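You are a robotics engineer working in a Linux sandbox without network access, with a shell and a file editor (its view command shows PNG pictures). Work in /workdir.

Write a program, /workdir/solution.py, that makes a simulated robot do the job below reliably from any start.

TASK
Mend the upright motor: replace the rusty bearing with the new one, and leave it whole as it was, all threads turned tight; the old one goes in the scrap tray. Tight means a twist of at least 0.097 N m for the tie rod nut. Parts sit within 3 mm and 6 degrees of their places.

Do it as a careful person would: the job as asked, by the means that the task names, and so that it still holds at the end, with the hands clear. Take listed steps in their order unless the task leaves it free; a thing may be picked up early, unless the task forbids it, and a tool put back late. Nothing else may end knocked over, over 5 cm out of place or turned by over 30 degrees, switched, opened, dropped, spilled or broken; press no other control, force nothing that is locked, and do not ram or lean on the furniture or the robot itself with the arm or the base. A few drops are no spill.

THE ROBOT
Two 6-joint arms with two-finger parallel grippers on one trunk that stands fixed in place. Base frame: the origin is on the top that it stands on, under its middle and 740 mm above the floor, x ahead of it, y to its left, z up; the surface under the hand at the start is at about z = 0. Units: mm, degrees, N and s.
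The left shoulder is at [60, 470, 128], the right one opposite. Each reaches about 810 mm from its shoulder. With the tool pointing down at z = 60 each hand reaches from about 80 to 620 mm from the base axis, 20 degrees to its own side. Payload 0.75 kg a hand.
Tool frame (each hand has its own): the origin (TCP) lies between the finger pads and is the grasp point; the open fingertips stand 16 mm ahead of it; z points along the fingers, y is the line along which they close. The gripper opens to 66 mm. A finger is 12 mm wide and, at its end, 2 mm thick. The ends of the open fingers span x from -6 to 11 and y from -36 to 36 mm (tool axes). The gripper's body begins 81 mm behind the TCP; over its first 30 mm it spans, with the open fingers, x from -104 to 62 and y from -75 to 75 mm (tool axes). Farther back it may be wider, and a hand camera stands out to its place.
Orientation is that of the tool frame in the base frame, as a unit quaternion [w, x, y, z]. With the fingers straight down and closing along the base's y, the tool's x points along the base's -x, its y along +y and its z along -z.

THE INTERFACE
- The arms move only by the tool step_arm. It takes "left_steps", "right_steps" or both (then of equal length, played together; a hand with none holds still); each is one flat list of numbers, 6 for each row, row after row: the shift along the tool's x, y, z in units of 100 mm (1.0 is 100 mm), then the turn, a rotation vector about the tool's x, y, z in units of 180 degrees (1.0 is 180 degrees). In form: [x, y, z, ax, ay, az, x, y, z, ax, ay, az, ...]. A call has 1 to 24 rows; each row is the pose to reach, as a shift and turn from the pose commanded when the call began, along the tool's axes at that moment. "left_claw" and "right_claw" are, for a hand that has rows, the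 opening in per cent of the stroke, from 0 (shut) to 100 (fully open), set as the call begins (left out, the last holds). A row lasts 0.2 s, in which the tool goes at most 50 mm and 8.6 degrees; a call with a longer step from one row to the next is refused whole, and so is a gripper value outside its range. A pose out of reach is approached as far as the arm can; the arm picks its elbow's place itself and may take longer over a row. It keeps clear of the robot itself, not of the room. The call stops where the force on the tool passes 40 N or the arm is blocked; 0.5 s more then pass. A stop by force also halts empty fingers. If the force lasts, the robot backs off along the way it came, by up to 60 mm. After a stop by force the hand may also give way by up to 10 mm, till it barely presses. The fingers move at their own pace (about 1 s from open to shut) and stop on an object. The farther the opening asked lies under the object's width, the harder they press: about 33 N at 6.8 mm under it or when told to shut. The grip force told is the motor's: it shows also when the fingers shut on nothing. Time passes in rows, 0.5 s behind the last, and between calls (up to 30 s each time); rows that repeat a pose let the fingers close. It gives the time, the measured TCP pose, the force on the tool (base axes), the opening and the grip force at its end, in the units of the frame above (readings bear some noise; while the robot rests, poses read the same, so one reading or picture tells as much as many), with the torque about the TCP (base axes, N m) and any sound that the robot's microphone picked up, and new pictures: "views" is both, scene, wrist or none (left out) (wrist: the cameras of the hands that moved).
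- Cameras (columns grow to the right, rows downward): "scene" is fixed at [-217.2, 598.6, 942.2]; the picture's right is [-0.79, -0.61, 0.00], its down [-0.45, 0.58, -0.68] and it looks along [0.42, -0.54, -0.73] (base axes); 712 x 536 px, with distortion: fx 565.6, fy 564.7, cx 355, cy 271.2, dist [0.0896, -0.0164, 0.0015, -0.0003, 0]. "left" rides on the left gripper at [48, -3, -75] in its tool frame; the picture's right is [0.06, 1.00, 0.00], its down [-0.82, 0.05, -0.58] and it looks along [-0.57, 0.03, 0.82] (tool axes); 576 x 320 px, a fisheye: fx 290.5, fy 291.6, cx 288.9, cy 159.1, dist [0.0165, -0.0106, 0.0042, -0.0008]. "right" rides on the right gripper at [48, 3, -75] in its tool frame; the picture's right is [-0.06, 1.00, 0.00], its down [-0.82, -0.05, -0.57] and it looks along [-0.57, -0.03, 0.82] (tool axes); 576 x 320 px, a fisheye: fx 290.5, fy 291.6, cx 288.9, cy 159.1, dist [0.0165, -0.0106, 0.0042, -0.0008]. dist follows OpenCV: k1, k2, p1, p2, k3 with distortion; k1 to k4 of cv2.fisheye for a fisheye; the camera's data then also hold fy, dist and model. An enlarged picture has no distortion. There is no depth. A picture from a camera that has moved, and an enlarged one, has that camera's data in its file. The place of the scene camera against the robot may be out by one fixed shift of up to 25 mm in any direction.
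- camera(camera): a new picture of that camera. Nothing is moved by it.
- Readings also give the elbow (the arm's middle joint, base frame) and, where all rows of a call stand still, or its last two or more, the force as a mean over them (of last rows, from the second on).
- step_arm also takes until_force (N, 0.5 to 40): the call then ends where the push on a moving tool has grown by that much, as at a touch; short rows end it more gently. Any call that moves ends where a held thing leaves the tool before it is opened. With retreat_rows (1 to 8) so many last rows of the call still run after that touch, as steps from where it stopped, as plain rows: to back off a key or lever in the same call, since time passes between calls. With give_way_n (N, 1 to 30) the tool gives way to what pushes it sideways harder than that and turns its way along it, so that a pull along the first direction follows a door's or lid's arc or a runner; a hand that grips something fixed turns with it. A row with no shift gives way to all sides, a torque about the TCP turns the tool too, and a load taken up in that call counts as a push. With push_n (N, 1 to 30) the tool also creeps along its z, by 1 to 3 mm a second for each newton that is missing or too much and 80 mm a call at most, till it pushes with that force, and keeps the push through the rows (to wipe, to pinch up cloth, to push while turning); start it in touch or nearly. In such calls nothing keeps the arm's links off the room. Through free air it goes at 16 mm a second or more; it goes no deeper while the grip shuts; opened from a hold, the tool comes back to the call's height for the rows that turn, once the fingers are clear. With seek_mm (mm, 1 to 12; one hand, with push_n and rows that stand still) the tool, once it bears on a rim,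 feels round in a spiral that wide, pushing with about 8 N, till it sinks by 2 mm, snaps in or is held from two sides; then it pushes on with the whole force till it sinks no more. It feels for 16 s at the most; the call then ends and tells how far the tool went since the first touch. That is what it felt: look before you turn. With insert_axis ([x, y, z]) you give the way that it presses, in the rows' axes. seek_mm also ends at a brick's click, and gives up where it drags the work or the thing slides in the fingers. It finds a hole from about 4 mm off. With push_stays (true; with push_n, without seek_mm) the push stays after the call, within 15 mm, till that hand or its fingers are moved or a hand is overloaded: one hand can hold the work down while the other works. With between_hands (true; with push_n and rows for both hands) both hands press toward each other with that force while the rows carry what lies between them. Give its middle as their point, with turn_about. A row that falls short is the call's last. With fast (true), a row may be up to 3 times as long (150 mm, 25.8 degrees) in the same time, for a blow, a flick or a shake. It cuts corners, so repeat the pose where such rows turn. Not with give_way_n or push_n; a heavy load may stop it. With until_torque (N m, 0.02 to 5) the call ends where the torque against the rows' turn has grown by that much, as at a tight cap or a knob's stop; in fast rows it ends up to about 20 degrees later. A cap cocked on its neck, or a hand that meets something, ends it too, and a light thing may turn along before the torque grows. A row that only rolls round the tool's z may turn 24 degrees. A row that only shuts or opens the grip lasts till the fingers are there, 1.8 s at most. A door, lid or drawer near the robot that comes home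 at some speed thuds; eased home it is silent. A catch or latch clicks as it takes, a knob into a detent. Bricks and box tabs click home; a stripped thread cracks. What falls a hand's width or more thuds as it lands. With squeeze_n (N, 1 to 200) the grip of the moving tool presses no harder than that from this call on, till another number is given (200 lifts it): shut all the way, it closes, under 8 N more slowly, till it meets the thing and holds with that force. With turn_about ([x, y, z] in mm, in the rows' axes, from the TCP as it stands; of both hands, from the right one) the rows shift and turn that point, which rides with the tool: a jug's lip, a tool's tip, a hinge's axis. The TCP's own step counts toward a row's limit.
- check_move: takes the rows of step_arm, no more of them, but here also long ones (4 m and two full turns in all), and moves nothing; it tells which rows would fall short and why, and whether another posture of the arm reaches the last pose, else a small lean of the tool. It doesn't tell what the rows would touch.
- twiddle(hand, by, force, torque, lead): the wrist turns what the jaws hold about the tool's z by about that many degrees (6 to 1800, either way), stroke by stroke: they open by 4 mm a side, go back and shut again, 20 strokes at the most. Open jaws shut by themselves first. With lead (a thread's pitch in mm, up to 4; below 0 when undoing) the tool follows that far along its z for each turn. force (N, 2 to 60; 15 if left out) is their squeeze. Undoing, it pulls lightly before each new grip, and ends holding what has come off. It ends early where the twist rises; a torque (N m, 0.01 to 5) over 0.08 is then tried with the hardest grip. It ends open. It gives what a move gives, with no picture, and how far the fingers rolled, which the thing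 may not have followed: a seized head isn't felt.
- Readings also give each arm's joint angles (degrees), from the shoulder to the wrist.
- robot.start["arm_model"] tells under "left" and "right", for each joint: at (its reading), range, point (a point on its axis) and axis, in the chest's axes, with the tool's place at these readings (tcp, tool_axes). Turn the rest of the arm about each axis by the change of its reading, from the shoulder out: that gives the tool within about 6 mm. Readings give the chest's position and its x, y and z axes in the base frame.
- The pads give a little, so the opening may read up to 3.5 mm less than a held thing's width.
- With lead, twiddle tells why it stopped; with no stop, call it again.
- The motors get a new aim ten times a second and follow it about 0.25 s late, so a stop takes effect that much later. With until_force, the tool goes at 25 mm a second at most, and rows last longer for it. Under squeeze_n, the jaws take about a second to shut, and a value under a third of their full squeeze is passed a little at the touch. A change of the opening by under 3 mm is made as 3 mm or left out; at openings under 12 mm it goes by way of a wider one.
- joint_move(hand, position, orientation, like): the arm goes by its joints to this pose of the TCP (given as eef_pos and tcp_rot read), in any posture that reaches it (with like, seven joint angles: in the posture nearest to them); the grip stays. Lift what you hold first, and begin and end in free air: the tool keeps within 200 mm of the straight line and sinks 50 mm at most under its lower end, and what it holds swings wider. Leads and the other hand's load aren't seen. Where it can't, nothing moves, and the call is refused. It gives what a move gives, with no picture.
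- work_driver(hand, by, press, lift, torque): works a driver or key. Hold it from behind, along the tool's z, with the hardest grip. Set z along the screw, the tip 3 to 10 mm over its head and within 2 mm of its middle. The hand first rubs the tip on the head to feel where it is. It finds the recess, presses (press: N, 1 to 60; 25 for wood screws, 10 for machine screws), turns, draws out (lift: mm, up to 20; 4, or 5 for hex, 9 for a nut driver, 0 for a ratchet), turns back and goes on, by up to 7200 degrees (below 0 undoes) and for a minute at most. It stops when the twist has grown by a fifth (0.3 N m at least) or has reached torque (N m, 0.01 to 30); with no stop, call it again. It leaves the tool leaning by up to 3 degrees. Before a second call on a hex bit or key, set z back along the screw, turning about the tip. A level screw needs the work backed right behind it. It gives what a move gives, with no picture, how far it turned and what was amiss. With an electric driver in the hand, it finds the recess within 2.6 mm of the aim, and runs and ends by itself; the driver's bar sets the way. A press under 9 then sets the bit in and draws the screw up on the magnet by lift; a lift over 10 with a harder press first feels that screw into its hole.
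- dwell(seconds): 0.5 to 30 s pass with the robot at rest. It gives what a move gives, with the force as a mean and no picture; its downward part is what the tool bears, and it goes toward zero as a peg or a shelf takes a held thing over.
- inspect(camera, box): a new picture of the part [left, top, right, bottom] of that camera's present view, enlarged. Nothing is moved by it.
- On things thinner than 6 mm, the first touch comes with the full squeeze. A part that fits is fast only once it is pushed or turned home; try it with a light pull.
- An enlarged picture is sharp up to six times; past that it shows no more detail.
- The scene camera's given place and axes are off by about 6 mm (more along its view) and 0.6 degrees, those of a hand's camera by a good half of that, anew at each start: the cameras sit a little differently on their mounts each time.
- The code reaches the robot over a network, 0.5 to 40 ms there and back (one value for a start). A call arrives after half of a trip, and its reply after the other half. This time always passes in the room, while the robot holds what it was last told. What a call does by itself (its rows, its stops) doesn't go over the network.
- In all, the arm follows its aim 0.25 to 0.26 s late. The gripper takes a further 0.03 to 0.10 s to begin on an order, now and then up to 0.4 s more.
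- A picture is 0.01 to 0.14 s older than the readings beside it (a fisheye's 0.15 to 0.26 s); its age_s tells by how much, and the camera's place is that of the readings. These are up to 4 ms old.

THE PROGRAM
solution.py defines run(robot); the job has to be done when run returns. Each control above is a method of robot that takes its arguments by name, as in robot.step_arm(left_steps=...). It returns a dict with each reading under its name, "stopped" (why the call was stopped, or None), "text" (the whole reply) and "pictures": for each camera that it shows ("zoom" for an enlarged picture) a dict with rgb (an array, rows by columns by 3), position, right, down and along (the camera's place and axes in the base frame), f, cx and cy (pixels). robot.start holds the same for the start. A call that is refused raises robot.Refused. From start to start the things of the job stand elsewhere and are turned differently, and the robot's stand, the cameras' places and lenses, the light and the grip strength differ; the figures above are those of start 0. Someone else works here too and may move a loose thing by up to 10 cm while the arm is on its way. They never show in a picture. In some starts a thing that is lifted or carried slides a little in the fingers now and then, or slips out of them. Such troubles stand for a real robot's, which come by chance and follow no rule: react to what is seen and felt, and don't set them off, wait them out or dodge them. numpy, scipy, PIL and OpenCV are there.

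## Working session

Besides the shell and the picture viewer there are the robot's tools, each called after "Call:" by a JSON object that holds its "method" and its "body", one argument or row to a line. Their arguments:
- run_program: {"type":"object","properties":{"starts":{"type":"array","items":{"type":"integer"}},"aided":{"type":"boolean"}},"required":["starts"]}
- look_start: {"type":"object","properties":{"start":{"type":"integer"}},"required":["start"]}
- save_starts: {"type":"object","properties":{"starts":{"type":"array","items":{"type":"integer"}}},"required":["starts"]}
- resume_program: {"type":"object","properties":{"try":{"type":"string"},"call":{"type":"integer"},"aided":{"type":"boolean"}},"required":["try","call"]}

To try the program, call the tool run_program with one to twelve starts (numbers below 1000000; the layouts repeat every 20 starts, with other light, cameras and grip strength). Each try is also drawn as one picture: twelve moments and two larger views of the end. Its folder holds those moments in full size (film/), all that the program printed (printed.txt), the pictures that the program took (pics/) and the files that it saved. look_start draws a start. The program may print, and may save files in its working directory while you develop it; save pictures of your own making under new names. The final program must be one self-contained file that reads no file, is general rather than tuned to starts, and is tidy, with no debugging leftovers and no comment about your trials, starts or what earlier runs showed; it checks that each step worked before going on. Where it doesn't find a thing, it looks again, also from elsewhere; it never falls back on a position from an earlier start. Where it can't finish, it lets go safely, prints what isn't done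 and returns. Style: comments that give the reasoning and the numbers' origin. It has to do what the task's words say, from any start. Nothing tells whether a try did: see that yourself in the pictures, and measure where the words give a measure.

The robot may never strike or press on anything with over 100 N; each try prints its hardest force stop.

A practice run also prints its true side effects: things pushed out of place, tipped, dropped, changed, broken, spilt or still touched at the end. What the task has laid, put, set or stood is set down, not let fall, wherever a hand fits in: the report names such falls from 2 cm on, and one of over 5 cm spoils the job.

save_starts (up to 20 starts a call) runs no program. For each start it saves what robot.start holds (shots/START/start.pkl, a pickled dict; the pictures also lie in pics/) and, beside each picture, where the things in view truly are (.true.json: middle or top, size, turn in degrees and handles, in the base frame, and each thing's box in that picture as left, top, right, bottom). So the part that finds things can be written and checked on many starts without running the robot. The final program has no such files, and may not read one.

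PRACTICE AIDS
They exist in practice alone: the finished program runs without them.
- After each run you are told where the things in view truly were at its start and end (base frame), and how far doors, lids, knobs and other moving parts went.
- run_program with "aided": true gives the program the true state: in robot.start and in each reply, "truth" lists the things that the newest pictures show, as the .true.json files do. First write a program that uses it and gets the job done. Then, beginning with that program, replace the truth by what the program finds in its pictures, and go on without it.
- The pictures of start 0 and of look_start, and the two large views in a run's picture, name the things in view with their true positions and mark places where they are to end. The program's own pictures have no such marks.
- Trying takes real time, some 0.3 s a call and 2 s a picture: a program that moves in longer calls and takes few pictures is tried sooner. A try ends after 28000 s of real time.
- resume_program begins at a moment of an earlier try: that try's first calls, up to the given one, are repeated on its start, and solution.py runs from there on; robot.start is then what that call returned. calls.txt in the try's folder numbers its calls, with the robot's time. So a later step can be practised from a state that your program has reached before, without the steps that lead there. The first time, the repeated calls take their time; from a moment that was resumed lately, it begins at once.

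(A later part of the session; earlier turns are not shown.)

```bash
cd /workdir; cat src/30_vision.py
```

```text
# ---------------------------------------------------------------- vision

class View:
    """A picture with its camera's pose and lens."""

    def __init__(self, picture):
        self.rgb = picture["rgb"]
        axes = np.array([picture["right"], picture["down"], picture["along"]]).T
        self.camera = Pose(picture["position"], Rotation.from_matrix(axes).as_matrix())
        self.f = np.array([picture["f"], picture.get("fy", picture["f"])])
        self.middle = np.array([picture["cx"], picture["cy"]])
        self.model, self.dist = picture.get("model"), picture.get("dist")
        self.image = cv2.GaussianBlur(self.rgb.astype(np.float32), (0, 0), 0.7)
        self.size = np.array(self.rgb.shape[1::-1])
        self.free = np.ones(self.rgb.shape[:2], np.uint8)  # 0 where the hand covers the picture
        self._edge_maps = None

    def pixels(self, P):
        """Pixels of points given in the camera's frame."""
        xy = P[..., :2] / np.maximum(P[..., 2:], 1.0)
        r2, k = (xy ** 2).sum(-1, keepdims=True) + 1e-12, self.dist
        if self.model == "fisheye":
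            t = np.arctan(np.sqrt(r2))
            xy = xy / np.sqrt(r2) * t * np.polyval([*k[::-1], 1], t * t)
        elif self.model == "radial":
            xy = (xy * np.polyval([k[4], k[1], k[0], 1], r2) + r2 * [k[3], k[2]]
                  + 2 * xy * (xy * [k[3], k[2]]).sum(-1, keepdims=True))
        return xy * self.f + self.middle

    def project(self, P):
        return self.pixels(self.camera.local(P))

    def shows(self, uv):
        """Whether these pixels lie in the picture and are not covered by the hand."""
        i = np.clip(uv.round().astype(int), 0, self.size - 1)
        return ((uv > 3) & (uv < self.size - 4)).all(-1) & (self.free[i[..., 1], i[..., 0]] > 0)

    def cover(self, P, margin=3):
        """Marks the convex outline of these points (camera frame) as covered."""
        outline = cv2.convexHull(self.pixels(P).round().astype(np.int32))
        cv2.fillConvexPoly(self.free, outline, 0)
        cv2.polylines(self.free, [outline], True, 0, 2 * margin + 1)

    def colours(self, uv):
        uv = uv.astype(np.float32)
        return cv2.remap(self.image, uv[..., 0], uv[..., 1], cv2.INTER_LINEAR,
                         borderMode=cv2.BORDER_REPLICATE)

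    def plan(self, z, xs, ys):
        """The level z as if seen from straight above, on a grid; and where the picture shows it."""
        uv = self.project(np.stack(np.broadcast_arrays(xs[None], ys[:, None], z), -1))
        shown = self.shows(uv)
        uv = uv.astype(np.float32)
        step = np.median(norm(np.diff(uv, axis=1))[shown[:, 1:]]) if shown[:, 1:].any() else 1.0
        image = cv2.GaussianBlur(self.image, (0, 0), 0.4 * step)  # or a coarse grid would alias
        image = cv2.remap(image, uv[..., 0], uv[..., 1], cv2.INTER_LINEAR)
        return image, cv2.erode(shown.astype(np.uint8), np.ones((3, 3))) > 0

    def rings(self, z, radii, xs, ys):
        """How well (0 to 1) edges at height z form rings of these radii round each grid point.

        Slopes are squared as complex numbers, so that bright on dark counts like dark on bright.
        """
        image, shown = self.plan(z, xs, ys)
        gx, gy = (cv2.Sobel(image, cv2.CV_32F, *k, scale=0.125) for k in ((1, 0), (0, 1)))
        slopes = ((gx + 1j * gy) ** 2).sum(2)
        slopes *= shown / (np.abs(slopes) + 8.0 ** 2)
        radii = np.array(radii) / (xs[1] - xs[0])
        span = np.arange(-int(radii.max()) - 2, int(radii.max()) + 3)
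        spokes = span[None] + 1j * span[:, None]
        ring = np.exp(-(np.abs(spokes)[..., None] - radii) ** 2).sum(2)
        kernel = ring / ring.sum() * np.exp(2j * np.angle(spokes))
        return sum(cv2.filter2D(part(slopes).astype(np.float32), -1, part(kernel),
                                borderType=cv2.BORDER_CONSTANT) for part in (np.real, np.imag))

    def edges_across(self, uv, along, reach):
        """Steps in colour on short lines across the expected edges: offsets and strengths."""
        across = np.c_[-along[:, 1], along[:, 0]]
        steps = np.arange(-reach - 2, reach + 2.1, 0.5)
        line = uv[:, None] + steps[None, :, None] * across[:, None]
        a, b, c = (self.colours(line + d * along[:, None]) for d in (-1.5, 0, 1.5))
        mean = (a + b + c) / 3
        slope = norm(mean[:, 2:] - mean[:, :-2])
        left, g, right = slope[:, :-2], slope[:, 1:-1], slope[:, 2:]
        # A true edge peaks, stands above the grain and runs the expected way.
        peak = (g > left) & (g >= right) & (g > 3) & (g > norm(a - c)[:, 2:-2] / 2)
        offset = steps[2:-2] + 0.25 * (left - right) / np.minimum(left - 2 * g + right, -1e-6)
        return across, np.where(peak, offset, 0), np.where(peak, g / (g + 12), 0)

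    def edge_maps(self):
        """Edge strength in 12 directions, less its local mean so that clutter gains nothing."""
        if self._edge_maps is None:
            gx, gy = (cv2.Sobel(self.image, cv2.CV_32F, *k, scale=0.25) for k in ((1, 0), (0, 1)))
            total = np.sqrt((gx ** 2 + gy ** 2).sum(2)) + 1e-3
            self._edge_maps = []
            for c, s, _ in radial(np.arange(12) * 15.0).astype(np.float32):
                g = norm(gx * c + gy * s)
                e = g / (g + 20) * (g / total) ** 8
                self._edge_maps.append(cv2.GaussianBlur(e, (0, 0), 1.3)
                                       - cv2.GaussianBlur(e, (0, 0), 6))
        return np.array(self._edge_maps)


class Match:
    """Fits a shape's edges to a picture, by moving the shape from a guessed pose.

    `spread` holds the doubt in the guess: mm along x, y, z, then degrees about them at `pivot`.
    """

    def __init__(self, view, shape, pose, pivot, spread):
        self.view, self.shape, self.pose = view, shape, pose
        self.pivot, self.spread = np.array(pivot, float), np.maximum(spread, 1e-4)
        self.moved = np.zeros(6)
        self.score = self.support = 0.0

    def linearise(self):
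        """Pixels and directions of the visible edge points, and how they shift with the pose."""
        view = self.view
        P, T = self.shape.seen_from(self.pose.local(view.camera.p))
        P, T = self.pose.at(P), T @ self.pose.R.T
        keep = view.shows(view.project(P))
        P, T = P[keep], T[keep]
        uv = view.project(P)
        pushes = [X, Y, UP] + [np.cross(np.radians(e), P - self.pivot) for e in (X, Y, UP)]
        J = np.stack([view.project(P + 0.01 * d) - uv for d in pushes], -1) * 100
        return P, uv, unit(view.project(P + 0.1 * T) - uv), J

    def move(self, x):
        self.pose = self.pose.nudged(x, self.pivot)
        self.pivot = self.pivot + x[:3]
        self.moved += x

    def search(self, reach=60):
        """Coarse search: patches of the shape are scored for every shift, then poses are drawn."""
        P, uv, along, J = self.linearise()
        if len(P) < 24:
            return self
        maps = np.pad(self.view.edge_maps(), ((0, 0), (reach, reach), (reach, reach)))
        bins = np.round(np.degrees(np.arctan2(along[:, 0], -along[:, 1])) / 15).astype(int) % 12
        count, size = min(24, len(P) // 6), 2 * reach + 1
        cv2.setRNGSeed(0)
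        patch = cv2.kmeans(P.astype(np.float32), count, None, (3, 10, 0.1), 1,
                           cv2.KMEANS_PP_CENTERS)[1].ravel()
        scores = np.zeros((count, size, size), np.float32)
        for (x, y), b, k in zip(uv.round().astype(int), bins, patch):
            scores[k] += maps[b, y:y + size, x:x + size]
        J = np.array([J[patch == k].mean(0) for k in range(count)])
        stiffness = np.einsum("kij,kil->jl", J, J) / count
        rng = np.random.default_rng(0)
        draws = rng.normal(size=(40000, 6)) * self.spread
        for slack, keep, step in ((7, 400, 0.5), (5, 200, 0.3), (3, 100, 0.16), (1, 1, 0)):
            grown = np.array([cv2.dilate(s, np.ones((slack, slack))) for s in scores])
            at = np.clip(np.tensordot(draws, J, (1, 2)).round().astype(int) + reach, 0, size - 1)
            total = grown[np.arange(count), at[..., 1], at[..., 0]].sum(1)
            best = draws[np.argsort(-total)[:keep]]
            if step:  # the next draws wander mostly where the picture changes least
                doubt = stiffness / (0.4 * slack) ** 2 + np.diag((self.spread * step) ** -2.0)
                noise = rng.normal(size=(20000, 6)) @ np.linalg.cholesky(np.linalg.inv(doubt)).T
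                draws = np.vstack([best, np.repeat(best, 20000 // keep, 0) + noise])
        self.move(best[0])
        return self

    def refine(self, widths=(4, 3, 2, 1.5, 1, 0.8)):
        """Robust least squares on the nearest edges, trusting ever nearer ones (px)."""
        for width in widths:
            P, uv, along, J = self.linearise()
            if len(P) < 12:
                self.score = self.support = 0.0
                break
            across, offsets, strengths = self.view.edges_across(uv, along, 2 * width + 1.5)
            J, x, prior = (J * across[:, :, None]).sum(1), np.zeros(6), self.spread ** -2.0
            for _ in range(4):
                weights = strengths * np.exp(-0.5 * ((offsets - (J @ x)[:, None]) / width) ** 2)
                r, w = offsets[np.arange(len(P)), weights.argmax(1)], weights.max(1)
                x = np.linalg.solve(J.T @ (J * w[:, None]) + np.diag(prior),
                                    J.T @ (w * r) - prior * self.moved)
            self.move(x)
            self.score, self.support = w.mean(), w.sum()
        return self


class Eye:
    """A camera that gives its whole picture, or a close-up of a place."""

    def __init__(self, robot, name):
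        self.robot, self.name = robot, name
        self.lens = View(robot.start["pictures"][name])
        self.camera = self.lens.camera

    def look(self, point=None, radius=np.inf):
        lens, local = self.lens, self.camera.local(UP if point is None else point)
        half = max(lens.f[0] * radius / norm(local), lens.size[0] / 12)  # sharp up to six times
        if 2 * half > lens.size[1]:
            picture = self.robot.camera(camera=self.name)["pictures"][self.name]
        else:
            middle = np.clip(lens.pixels(local), half, lens.size - half)
            box = [int(v) for v in (*(middle - half), *(middle + half))]
            picture = self.robot.inspect(camera=self.name, box=box)["pictures"]["zoom"]
        view = View(picture)
        view.camera = self.camera
        return view
```

```bash
cd /workdir; cat src/40_arm.py
```

```text
# ---------------------------------------------------------------- the arms

class Arm(Eye):
    """One arm: its kinematics, the errors of its readings, and moves that allow for friction."""

    JOINTS = [0, 1, 3, 4, 5, 6]  # the third of the seven readings is a fixed dummy
    # A joint sticks until its aim is this far off (degrees; measured by slow sweeps).
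    STICK = np.array([0.3, 0.55, 0.5, 0.13, 0.13, 0.3])
    SWING = (-64.0, 76.7)  # check_move: beyond these the first joint would meet the robot's body
    WRIST = -200.0 * UP  # where the three wrist axes meet, in the tool's frame
    REACH = 605.0  # from the shoulder to there
    # The controller ignores aims that change by under half a degree; a small roll and back
    # before them makes it take them.
    WAKE = np.array([0, 0, 0, 0, 0, 3.0])

    def __init__(self, robot, name):
        super().__init__(robot, name)
        start = robot.start
        model = start["arm_model"][name]
        chest = Pose(start["chest position"], np.array(start["chest axes"]).T)
        self.zero = np.array(model["at"])[self.JOINTS]
        self.limits = np.array(model["range"])[self.JOINTS] + np.outer([0, 3, 8, 3, 3, 3], [1, -1])
        self.limits[0] = np.array(self.SWING) + (0.4, -0.4)
        self.points = chest.at(np.array(model["point"])[self.JOINTS])
        self.axes = unit(np.array(model["axis"])[self.JOINTS] @ chest.R.T)
        tool_axes = Rotation.from_matrix(np.array(model["tool_axes"]).T).as_matrix()
        self.home = chest @ Pose(model["tcp"], tool_axes)
        self.shoulder = self.points[1]
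        self.sense = -self.axes[0, 2]  # +1 where the last joint counts anticlockwise from above
        self.errors = np.zeros(9)  # offsets of the six joints, and of the arm's foot
        self.sightings = []  # joint angles, and the tool's true pose at them
        self.trim = np.zeros(6)  # what the nearest sighting adds to the model
        self.mount = Pose()  # the camera in the tool's frame
        self.read(start)
        self.mount = self.reading.inverse() @ self.lens.camera
        self.sag = np.zeros(6)  # learnt on the way, on top of the usual droop
        self.aim = self.aim_for(self.q)  # the joint angles last commanded
        self.in_step = False  # whether those are known exactly
        self.load, self.held = None, None  # the part in the hand, and its pose in the tool's frame
        self.calibrated = False

    # -- kinematics

    def chain(self, q):
        """Tool pose at these joint angles, with each joint's axis and a point on it."""
        link, axes, points = Pose(), [], []
        for axis, point, Q in zip(self.axes, self.points,
                                  turn(self.axes * (q - self.zero)[:, None])):
            axes.append(link.R @ axis)
            points.append(link.at(point))
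            link = link @ Pose(point - Q @ point, Q)
        return link @ self.home, np.array(axes), np.array(points)

    def forward(self, q, point=(0, 0, 0)):
        """Tool pose, and how a point of it moves and turns per degree of each joint."""
        tool, axes, points = self.chain(q)
        return tool, np.vstack([np.radians(np.cross(axes, tool.at(point) - points)).T, axes.T])

    def inverse(self, pose, q):
        """Joint angles near q for a pose, or None if there are none."""
        q = np.array(q, float)
        for _ in range(25):
            tool, J = self.forward(q)
            gap = tool.gap(pose)
            if np.abs(gap).max() < 2e-3:
                return q
            step = np.linalg.solve(J.T @ J + 1e-3 * np.eye(6), J.T @ gap)
            q += step * min(1, 25 / np.abs(step).max())
        return None

    def modelled(self, q, errors):
        return self.forward(q + errors[:6])[0].moved(errors[6:])

    def tool_at(self, q):
        """Where the tool truly is at these readings, as far as is known."""
        tool = self.modelled(q, self.errors)
        return tool.nudged(self.trim, tool.p)

    @property
    def tool(self):
        return self.tool_at(self.q)

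    def joints_for(self, pose, near=None):
        """Readings at which the tool truly has this pose, or None if it can't get there."""
        pose = pose.nudged(-self.trim, pose.p).moved(-self.errors[6:])
        wrist = pose.at(self.WRIST) - self.shoulder
        swing = -self.sense * heading(wrist)
        if norm(wrist) > self.REACH or swing - self.errors[0] > self.SWING[1]:
            return None
        # Without a posture to stay near: elbow up, wrist bent down, rolled as the pose needs.
        roll = wrap(swing + self.sense * heading(-pose.R[:, 0]))
        q = self.inverse(pose, [swing, 10, 75, 0, 90, roll] if near is None else near)
        if q is None:
            return None
        q -= self.errors[:6]
        if near is None:
            q[5] = wrap(q[5])
        return q if ((q > self.limits[:, 0]) & (q < self.limits[:, 1])).all() else None

    # -- what the hand camera teaches about the readings

    def refit(self, foot=4.0):
        """Fits the errors to the sightings. The wrist's are some degrees, the others about one."""
        doubt = np.array([1, 0.7, 0.7, 2.5, 2.5, 3, foot, foot, 1.5])

        def misfit(errors):
            gaps = [self.modelled(q, errors).gap(seen) * [1, 1, 1, 3, 3, 3]
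                    for q, seen in self.sightings]
            return np.r_[np.ravel(gaps) / 0.6, errors / doubt]

        self.errors = least_squares(misfit, self.errors, loss="soft_l1", max_nfev=12).x

    @staticmethod
    def apart(a, b):
        return norm((a - b) * [1, 1, 1, 0.5, 0.5, 0.05])

    def recall(self, q):
        """Takes the trim from the sighting nearest to q; it fades over some 20 degrees."""
        if self.sightings:
            there, seen = min(self.sightings, key=lambda s: self.apart(s[0], q))
            fade = np.exp(-(self.apart(there, q) / 20) ** 2)
            self.trim = self.modelled(there, self.errors).gap(seen) * fade

    def sighted(self, tool):
        """Takes in the tool's true pose as seen just now; it replaces older ones from here."""
        self.sightings = [s for s in self.sightings if self.apart(s[0], self.q) > 2.5]
        self.sightings.append((self.q, tool))
        self.refit()
        self.recall(self.q)
        self.camera = tool @ self.mount

    def anchor(self):
        """Returns how far what was sighted stands from where it was thought, and allows for it."""
        self.refit(foot=60.0)
        shift = -flat(self.errors[6:])
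        self.sightings = [(q, seen.moved(shift)) for q, seen in self.sightings]
        self.errors[6:8] = 0
        self.recall(self.q)
        self.camera = self.tool @ self.mount
        return shift

    # -- readings and raw moves

    def read(self, reply):
        side = self.name
        w, x, y, z = reply[side + "_tcp_rot"]
        self.reading = Pose(reply[side + "_eef_pos"], Rotation.from_quat([x, y, z, w]).as_matrix())
        # Angles and pose are both rounded (0.1 degree, 0.1 mm); together they tell more.
        q = np.array(reply[side + "_joint angles"])[self.JOINTS]
        tool, J = self.forward(q)
        self.q = q + np.linalg.solve(J.T @ J + np.eye(6), J.T @ tool.gap(self.reading))
        self.camera = self.tool @ self.mount
        self.width = reply[side + "_width"]
        self.twist = np.array(reply[side + "_ft_torque"]) @ self.reading.R[:, 2]
        self.rested = False
        return reply

    def rest(self):
        """Waits till the arm is still: a picture is a quarter second older than its readings."""
        self.read(self.robot.dwell(seconds=0.5))
        self.rested = True

    def play(self, aims, claw=None, **options):
        """Sends joint aims as rows; `claw` is an opening in mm. Returns why it stopped, if so."""
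        aims = np.array(aims)
        aims[:, 0] = aims[:, 0].clip(*self.SWING)
        if claw is not None:
            options[self.name + "_claw"] = float(np.clip(claw / 0.66, 0, 100))
        for chunk in np.array_split(aims, -(-len(aims) // 24)):
            start = self.forward(self.aim)[0].inverse()
            steps = [start @ self.forward(q)[0] for q in chunk]
            options[self.name + "_steps"] = [float(v) for step in steps
                                             for v in (*step.p / 100, *angles(step.R) / 180)]
            stopped = self.read(self.robot.step_arm(**options))["stopped"]
            self.aim = chunk[-1]
            # After a stop, or rows that fell short, the command is about where the arm is.
            if stopped or np.abs(self.aim - self.q).max() > 6:
                self.aim, self.in_step = self.aim_for(self.q), False
                return stopped or "short of its aim"
        return None

    def get_in_step(self):
        """Rows count from the last command, which can't be read; a joint move sets it outright."""
        aim = self.aim_for(self.q)
        pose = self.forward(aim)[0]
        x, y, z, w = Rotation.from_matrix(pose.R).as_quat().tolist()
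        try:
            self.read(self.robot.joint_move(hand=self.name, position=pose.p.tolist(),
                                            orientation=[w, x, y, z],
                                            like=np.insert(aim, 2, 0).tolist()))
        except self.robot.Refused:
            return
        self.aim, self.sag, self.in_step = aim, np.zeros(6), True

    def aim_for(self, q):
        """Shoulder and elbow droop (measured); the shoulder the more, the farther it reaches."""
        out = norm((self.chain(q)[2][4] - self.shoulder)[:2])
        return q - self.sag - [0, 0.003 * (out - 80), 0.5, 0, 0, 0]

    def ramp(self, start, end, mm=35.0):
        """Aims that lead evenly from one set of angles to another, within a row's limits."""
        rates = np.array([self.forward(q)[1] @ (end - start) for q in np.linspace(start, end, 3)])
        n = int(max(norm(rates[:, :3]).max() / mm, norm(rates[:, 3:]).max() / 7.5)) + 1
        return list(np.linspace(start, end, n + 1)[1:])

    def drive(self, path, mm=35.0, **options):
        """Takes the joints along a path, aiming each past its end by as much as it sticks."""
        end, before = path[-1], ([self.q] + list(path))[-2]
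        way = np.clip((end - before) / 0.1, -1, 1)
        aims = [self.aim]
        for via in [*path[:-1], end + way * self.STICK]:
            aims += self.ramp(aims[-1], self.aim_for(via), mm)
        if len(aims) == 2:
            aims.insert(1, aims[1] - np.sign(end[5]) * self.WAKE)
        return self.play(aims[1:], **options)

    def learn_sag(self, q):
        """In free air, how far the joints have missed q tells how they sag."""
        self.sag += 0.5 * np.clip(self.q - q, -1, 1)

    def line(self, goal, **options):
        """Moves the tool on a straight line through free air."""
        start, path = self.tool, [self.q]
        gap = start.gap(goal)
        n = int(max(norm(gap[:3]) / 30, norm(gap[3:]) / 20)) + 1
        for k in np.arange(1, n + 1) / n:
            path.append(self.joints_for(start.nudged(k * gap, start.p), path[-1]))
            if path[-1] is None:
                raise Trouble(f"the {self.name} arm can't reach {goal.p.round()}")
        stopped = self.drive(path[1:], **options)
        if not stopped:
            self.learn_sag(path[-1])
        return stopped

    def shift(self, by, mm=3.0, **options):
        """Shifts the aim, so that the fine setting and each joint's lead over friction stay."""
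        start, aims = self.forward(self.aim)[0], [self.aim]
        n = int(norm(by) / mm) + 1
        for k in np.arange(1, n + 1) / n:
            aims.append(self.inverse(start.moved(k * np.array(by)), aims[-1]))
            if aims[-1] is None:
                raise Trouble(f"the {self.name} arm is at the end of its reach")
        return self.play(aims[1:], **options)

    def roll(self, by):
        """Turns the last joint alone (anticlockwise), which leaves the tool's axis where it is."""
        steps = np.linspace(0, by * self.sense, int(abs(by) / 20) + 2)[1:]
        return self.play(self.aim + np.outer(steps, np.eye(6)[5]))

    def claw(self, opening):
        self.play([self.aim], claw=opening)

    def relax(self):
        """Aims each joint at where it is, so that nothing springs when the fingers let go."""
        self.play([self.aim_for(self.q)] * 2)

    def settle(self, goal, point=TIP * UP, mm=0.5, height=1.2):
        """Brings a point of the tool to where the goal pose has it, in spite of friction.

        The big joints land a millimetre or two off, anew each time. So they only set the height;
        the wrist, which sticks least, is tried again and again until the point is in place.
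        """
        lever = Pose(point)
        for _ in range(20):
            gap = (self.tool @ lever).gap(goal @ lever)
            if abs(gap[2]) > height or norm(gap[:2]) > 6 or norm(gap[3:5]) > 2:
                self.line(goal)
            elif norm(gap[:2]) > mm or abs(gap[5]) > 2 * mm:
                J = self.forward(self.q + self.errors[:6], point)[1][[0, 1, 5], 3:]
                step = np.linalg.solve(J.T @ J + 0.02 * np.eye(3), J.T @ gap[[0, 1, 5]])
                aim = self.aim + np.r_[0, 0, 0, 0.6 * step]
                self.play([aim - np.sign(aim[5]) * self.WAKE, aim])
            else:
                return True
        return False

    # -- the hand camera

    def look(self, point=None, radius=np.inf):
        """A picture from the hand, placed where the hand truly is, with the fingers masked."""
        if not self.rested:
            self.rest()
        view = super().look(point, radius)
        finger = np.array([(-1.6, 0, TIP), (8.5, 0, TIP), (8.5, 1.6, TIP), (-23, 6, -45),
                           (20, 29, -45), (20, 75, -30), (-23, 75, -45)]) + self.width / 2 * Y
        for side in (-1, 1):
            view.cover(self.mount.local(finger * [1, side, 1]))
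        return view

    def calibrate(self):
        """Finds how the camera sits on the hand, from the outline of the open fingertips."""
        view = self.look(self.tool.p, 40)
        view.camera, view.free[:] = self.mount, 1
        match = Match(view, finger_shape(self.width), Pose(), self.mount.p, [3.5] * 3 + [0.35] * 3)
        if match.search(70).refine().score > 0.5:
            self.mount = match.pose.inverse() @ self.mount
            self.calibrated, self.rested = True, False
```

```bash
cd /workdir; cat src/50_bench.py
```

```text
# ---------------------------------------------------------------- the things on the bench

class Solid:
    """Room that something takes: an upright prism, a rectangle grown by a radius."""

    def __init__(self, top, radius=0.0, half=(0, 0), at=(0, 0)):
        self.top, self.radius, self.half, self.at = top, radius, half, at

    def distance(self, P):
        side = norm((np.abs(P[..., :2] - self.at) - self.half).clip(0)) - self.radius
        end = np.maximum(P[..., 2] - self.top, -P[..., 2])
        return np.hypot(side.clip(0), end.clip(0)) + np.maximum(side, end).clip(None, 0)


class Thing:
    """Something that the cameras have to find. Its pose is None until they have."""

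    rings = {}  # height: radii of the circles by which a first search knows it
    period = 360  # it looks the same after a turn by so much; 0 if it is round
    good = 0.36  # a match scores 0.45 to 0.65 on the thing, and under 0.3 elsewhere

    def __init__(self, name):
        self.name, self.pose = name, None
        self.near = None  # where it was last, while it is missing

    def likeness(self, view, level, xs, ys):
        return np.mean([view.rings(level + z, radii, xs, ys) for z, radii in self.rings.items()], 0)

    def distance(self, P):
        P = self.pose.local(P)
        return np.min([solid.distance(P) for solid in self.solids], 0)

    def candidates(self, view, low, high, level=0.0):
        """Places within a rectangle where the picture looks like this thing, best first."""
        step = self.radius ** 0.5 / 3.3  # 0.8 mm for a nut, 3 mm for the motor
        xs, ys = (np.arange(low[i], high[i], step) for i in (0, 1))
        score = self.likeness(view, level, xs, ys).astype(np.float32)
        size = int(self.radius / step) * 2 + 1
        i, j = np.nonzero((score > 0.15) & (score == cv2.dilate(score, np.ones((size, size)))))
        return [np.array([xs[j[k]], ys[i[k]], level]) for k in np.argsort(-score[i, j])]

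    def match(self, view, place, spread, yaws=None):
        """The best fit to a close-up, from a rough place and each yaw that it might have."""
        if yaws is None:
            yaws = np.arange(0, min(self.period, 180) or 1, self.yaw_step)
        spread = [*spread, self.yaw_step / 2.5 if self.period else 0]
        middle = place + self.height / 2 * UP
        fits = [Match(view, self.shape, upright(place, yaw), middle, spread).search().refine()
                for yaw in yaws]
        return max(fits, key=lambda fit: fit.score)

    def is_it(self, fit):
        return fit.score > self.good

    def close_up(self, eye, place):
        return eye.look(place + self.height / 2 * UP, 1.25 * self.radius + 7)

    def lose(self, near):
        self.pose, self.near = None, near

    def place_at(self, pose):
        """Takes a seen pose; of the turns that look alike, the one nearest to the last counts."""
        last = self.pose.yaw if self.pose else 0.0
        self.pose = upright(pose.p, last + wrap(pose.yaw - last, self.period or 1e-6))


class Motor(Thing):
    rings = {48: [84], 135: [55], 152: [22.5]}
    radius, height, yaw_step = 120.0, 153.0, 15
    solids = [Solid(15, half=(84, 84)), Solid(55, 84), Solid(122, 63), Solid(129, 56),
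              Solid(114, half=(26, 28), at=(-66, 0)), Solid(125, 10, (0, 68)), Solid(SHAFT_TOP, 8),
              *(Solid(ROD_TOP, 4, at=(0, y)) for y in RODS)]
    housing = housing_shape()
    shape = Shape(housing, shield_shape(SHIELD_SEAT))


class Tray(Thing):
    radius, height, period, yaw_step = 86.0, TRAY_RIM, 180, 20
    solids = [Solid(TRAY_FLOOR, half=TRAY_HALF)] + [
        Solid(TRAY_RIM, 3, (TRAY_HALF - 3) * along, (TRAY_HALF - 3) * along[::-1] * side)
        for along in np.eye(2) for side in (-1, 1)]
    shape = tray_shape()

    def likeness(self, view, level, xs, ys):
        """It is the only large red thing."""
        image, shown = view.plan(level + TRAY_RIM / 2, xs, ys)
        red = shown & (image[..., 0] > 1.6 * image[..., 1:].max(2) + 10)
        return cv2.GaussianBlur(red.astype(np.float32), (0, 0), 35 / (xs[1] - xs[0]))


class Part(Thing):
    """A thing that is taken in the hand. `seat` is its place in the motor's frame."""

    tips = 3.0  # the fingertips come down to this far above its foot
    pad = 3.0  # its axis lies here along the tool's x: 3 is the middle of the fingertips
    sides = (0,)  # the ways round that it can be gripped, where that makes a difference

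    def __init__(self, name, seat):
        super().__init__(name)
        self.seat = Pose(seat)

    @property
    def alike(self):
        """Turns about its axis that make no difference to the hand or to the motor."""
        return np.arange(0, 360, self.period or 15)

    def grip(self, lean, side=0):
        """Its pose in the tool's frame, for a tool that leans about the line it closes along."""
        a = np.radians(lean)  # the lower corner of the 10 mm wide fingertip keeps its height
        touch = (self.tips + 4 * np.cos(a) + 5 * abs(np.sin(a))) * UP
        return Pose((self.pad, 0, TIP - 4)) @ Pose(touch, downward(side, lean)).inverse()

    def grips(self):
        """Grips with their costs. Leaning forward gives the camera too flat a view."""
        return [((lean / (18 if lean > 0 else 25)) ** 2, self.grip(lean, side))
                for lean in range(-44, 45, 4) for side in self.sides]

    def outline(self):
        """Points round it, in its own frame."""
        e = radial(np.arange(0, 360, 30.0))
        return np.vstack([flat(s.at, z) + (s.radius + np.abs(e[:, :2]) @ s.half)[:, None] * e
                          for s in self.solids for z in (0, s.top)])


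class Nut(Part):
    rings = {11: [4.6, 6.5]}
    radius, height, period, yaw_step = 7.5, 11.0, 60, 20
    solids, shape = [Solid(11, 7.5)], nut_shape()
    width, opening = 13.0, 26.0
    pad = 0.0  # on the wrist's axis, so that a roll turns it in place
    entry, rest = ROD_TOP, THREAD_START  # its foot's height where it meets the motor, and stops


class Bearing(Part):
    rings = {11: [8, 10.4, 14.8, 17]}
    radius, height, period, yaw_step = 17.5, 11.0, 0, 1
    solids, shape = [Solid(11, 17.5)], bearing_shape()
    width, opening = 35.0, 52.0
    entry, rest = SHAFT_TOP, BEARING_SEAT


class Shield(Part):
    rings = {10: [55], 27: [22.5]}
    radius, height, period, yaw_step = 78.0, 28.0, 180, 15
    solids, shape = [Solid(13, 56), Solid(28, 23.5), Solid(11, 10, (0, 68))], shield_shape()
    width, opening = 47.0, 66.0
    tips = 16.5  # by the hub, above the ribs
    sides, alike = (0, 180), np.zeros(1)  # it goes back the way round that it was
    entry, rest = ROD_TOP, SHIELD_SEAT


def hand_points(opening):
    """Points on the hand in the tool's frame, and the room that each of them should have."""
    points = []
    for z in (16, 9, 2, -6, -16, -30, -45):  # the fingers are wedges
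        x0, x1, y0, y1 = (np.interp(-z, (-16, 16, 45), edge) for edge in
                          ((-2, -13, -23), (9, 15, 20), (0, 3, 6), (2, 16, 45)))
        points += [(x, side * (opening / 2 + y), z) for x in np.linspace(x0, x1, 3)
                   for y in (y0, y1) for side in (-1, 1)]
    points += [(x, y, z) for x in (-28, 0, 26) for y in range(-75, 76, 15) for z in (-58, -115)]
    points += [(x, y, z) for y in (-25, 0, 25) for x, z in  # a bracket
               ((-48, -82), (-70, -82), (-92, -82), (-114, -104), (-114, -127), (-114, -150))]
    points += [(x, y, z) for x in (44, 62) for y in (-11, 11) for z in (-60, -100)]  # the camera
    points = np.array(points, float)
    return points, np.interp(-points[:, 2], (-TIP, 58), (1.5, 18))


class Bench:
    """All that stands on the bench, and the search for tool poses and ways that keep clear."""

    LOW, HIGH = (-50, -520), (520, 520)  # the part of its top that the arms can reach
    # The robot's own fixed parts: the mast's foot, clamp and leaning pole, and the arms' feet.
    FIXED = [(Pose(), Solid(40, 51)), (Pose(), Solid(80, 38)),
             (Pose((0, 0, 50), turn(-19 * Y)), Solid(600, 24)),
             *((Pose((60, y, 0)), solid) for y in (-470, 470)
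               for solid in (Solid(25, 112), Solid(180, 72)))]

    def __init__(self):
        self.motor, self.tray = Motor("motor"), Tray("scrap tray")
        self.nuts = [Nut(f"{name} nut", (0, y, NUT_SEAT))
                     for name, y in zip(("first", "second"), RODS)]
        self.shield = Shield("end shield", SHIELD_SEAT * UP)
        self.old = Bearing("rusty bearing", BEARING_SEAT * UP)
        self.new = Bearing("new bearing", BEARING_SEAT * UP)
        self.things = [self.motor, self.tray, *self.nuts, self.shield, self.old, self.new]

    def seat(self, part, z=None):
        """A part's pose on the motor: in its seat, or with its foot at z above that."""
        seat = self.motor.pose @ part.seat
        return seat if z is None else Pose(flat(seat.p, z), seat.R)

    def mounted(self, part):
        if part.pose is None:
            return False
        off = part.pose.p - self.seat(part).p
        return norm(off[:2]) < 6 and abs(off[2]) < 30

    def distance(self, P, but=None):
        """From each point to the nearest thing; the bench's top doesn't count."""
        return np.min([solid.distance(pose.local(P)) for pose, solid in self.FIXED]
                      + [thing.distance(P) for thing in self.things
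                         if thing.pose and thing is not but], 0)

    def hides(self, point, eye, but):
        """Whether a known thing lies at a point, or between it and the eye."""
        return self.distance(point + np.outer(np.arange(0, 300, 3.0), unit(eye - point)), but).min() < 1

    def motor_shape(self):
        """The motor as it stands now."""
        if self.mounted(self.shield):
            return self.motor.shape
        bearings = [bearing_shape(b.pose.p[2]) for b in (self.old, self.new) if self.mounted(b)]
        return Shape(self.motor.housing, inside_shape(), *bearings)

    def clearance(self, arm, q, opening, but=None, more=0.0):
        """Least ratio of the room there is to the room wanted, over the hand and the forearm."""
        tool, (points, wanted) = arm.tool_at(q), hand_points(opening)
        if more and arm.load:
            load = arm.held.at(arm.load.outline())
            points, wanted = np.vstack([points, load]), np.r_[wanted, np.zeros(len(load))]
        wrist, elbow = tool.at(arm.WRIST), arm.chain(q)[2][2]
        links = np.vstack([np.linspace(tool.at(-130 * UP), wrist, 3), np.linspace(wrist, elbow, 8)])
        P = np.vstack([tool.at(points), links])
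        room = np.minimum(self.distance(P, but), P[:, 2]) - np.r_[0 * wanted, [40] * len(links)]
        return (room / (np.r_[wanted, [20] * len(links)] + more)).min()

    def stance(self, arm, held, poses, opening, but=None):
        """Of these poses for a held frame, the easiest to take: its cost and the tool's pose."""
        best = np.inf, None
        for pose in poses:
            tool = pose @ held.inverse()
            q = arm.joints_for(tool)
            if q is None or q[0] > arm.limits[0, 1] - 0.7:  # corrections need some room too
                continue
            # Away from a stretched elbow, a sharp wrist and the joints' ends; and leaning towards
            # the robot rather than towards the back of the bench, where the leaflet stands.
            cost = ((beyond(45, q[2]) / 15) ** 2 + (beyond(q[4], 100) / 12) ** 2
                    + (beyond(q[0], 73) / 4) ** 2 + (q[5] / 300) ** 2
                    + (beyond(abs(q[5]), 150) / 15) ** 2 + (q[3] / 80) ** 2
                    + (beyond(tool.at(arm.WRIST)[0], 260) / 80) ** 2)
            if cost < best[0]:
                ratio = self.clearance(arm, q, opening, but)
                cost += 6 * beyond(1, ratio) if ratio > 0.35 else np.inf
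                best = min(best, (cost, tool), key=lambda option: option[0])
        return best

    def plan(self, arms, grips, stops, opening, but=None):
        """The arm and grip that serve all stops best. Each stop is a list of poses to choose from.

        Returns the arm, the grip and the tool's pose at each stop; None if there is no way.
        """
        best, least = None, np.inf
        for price, held in sorted(grips, key=lambda grip: grip[0]):
            for k, arm in enumerate(arms):
                cost, tools = price + 0.3 * k, []  # the first arm is preferred
                for poses in stops:
                    if cost < least:
                        extra, tool = self.stance(arm, held, poses, opening, but)
                        cost, tools = cost + extra, tools + [tool]
                if cost < least:
                    best, least = (arm, held, tools), cost
        return best

    def route(self, arm, end, opening):
        """Joint angles that lead up, across and down to `end`, no higher than the way needs."""
        def rise(q, z):
            path, tool = [q], arm.tool_at(q)
            while tool.p[2] < z - 1:
                tool = tool.moved(min(40, z - tool.p[2]) * UP)
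                inward = unit(flat(arm.shoulder - tool.p))
                for pull in (0, 15, 40, 80):  # a stretched arm has to draw in as it rises
                    q = arm.joints_for(tool.moved(pull * inward), path[-1])
                    if q is not None and q[2] > min(25, path[-1][2]) - 5:
                        path, tool = path + [q], tool.moved(pull * inward)
                        break
                else:
                    break
            return path

        best, lowest = (0.3, None), max(arm.tool.p[2], arm.tool_at(end).p[2])
        for z in np.arange(lowest, max(lowest, 330) + 1, 25):
            up, down = rise(arm.q, z), rise(end, z)[::-1]
            across = arm.ramp(up[-1], down[0], 20)[:-1]
            ratio = min([self.clearance(arm, q, opening, more=12) for q in across]
                        + [self.clearance(arm, q, opening) for q in up[1:] + down])
            if ratio > best[0] + 0.05:
                # The corners are given twice: the arm lags, and would cut them.
                best = ratio, up[1:] + up[1:][-1:] + down[:-1][:1] + down
            if ratio >= 1:
                break
        return best[1]
```

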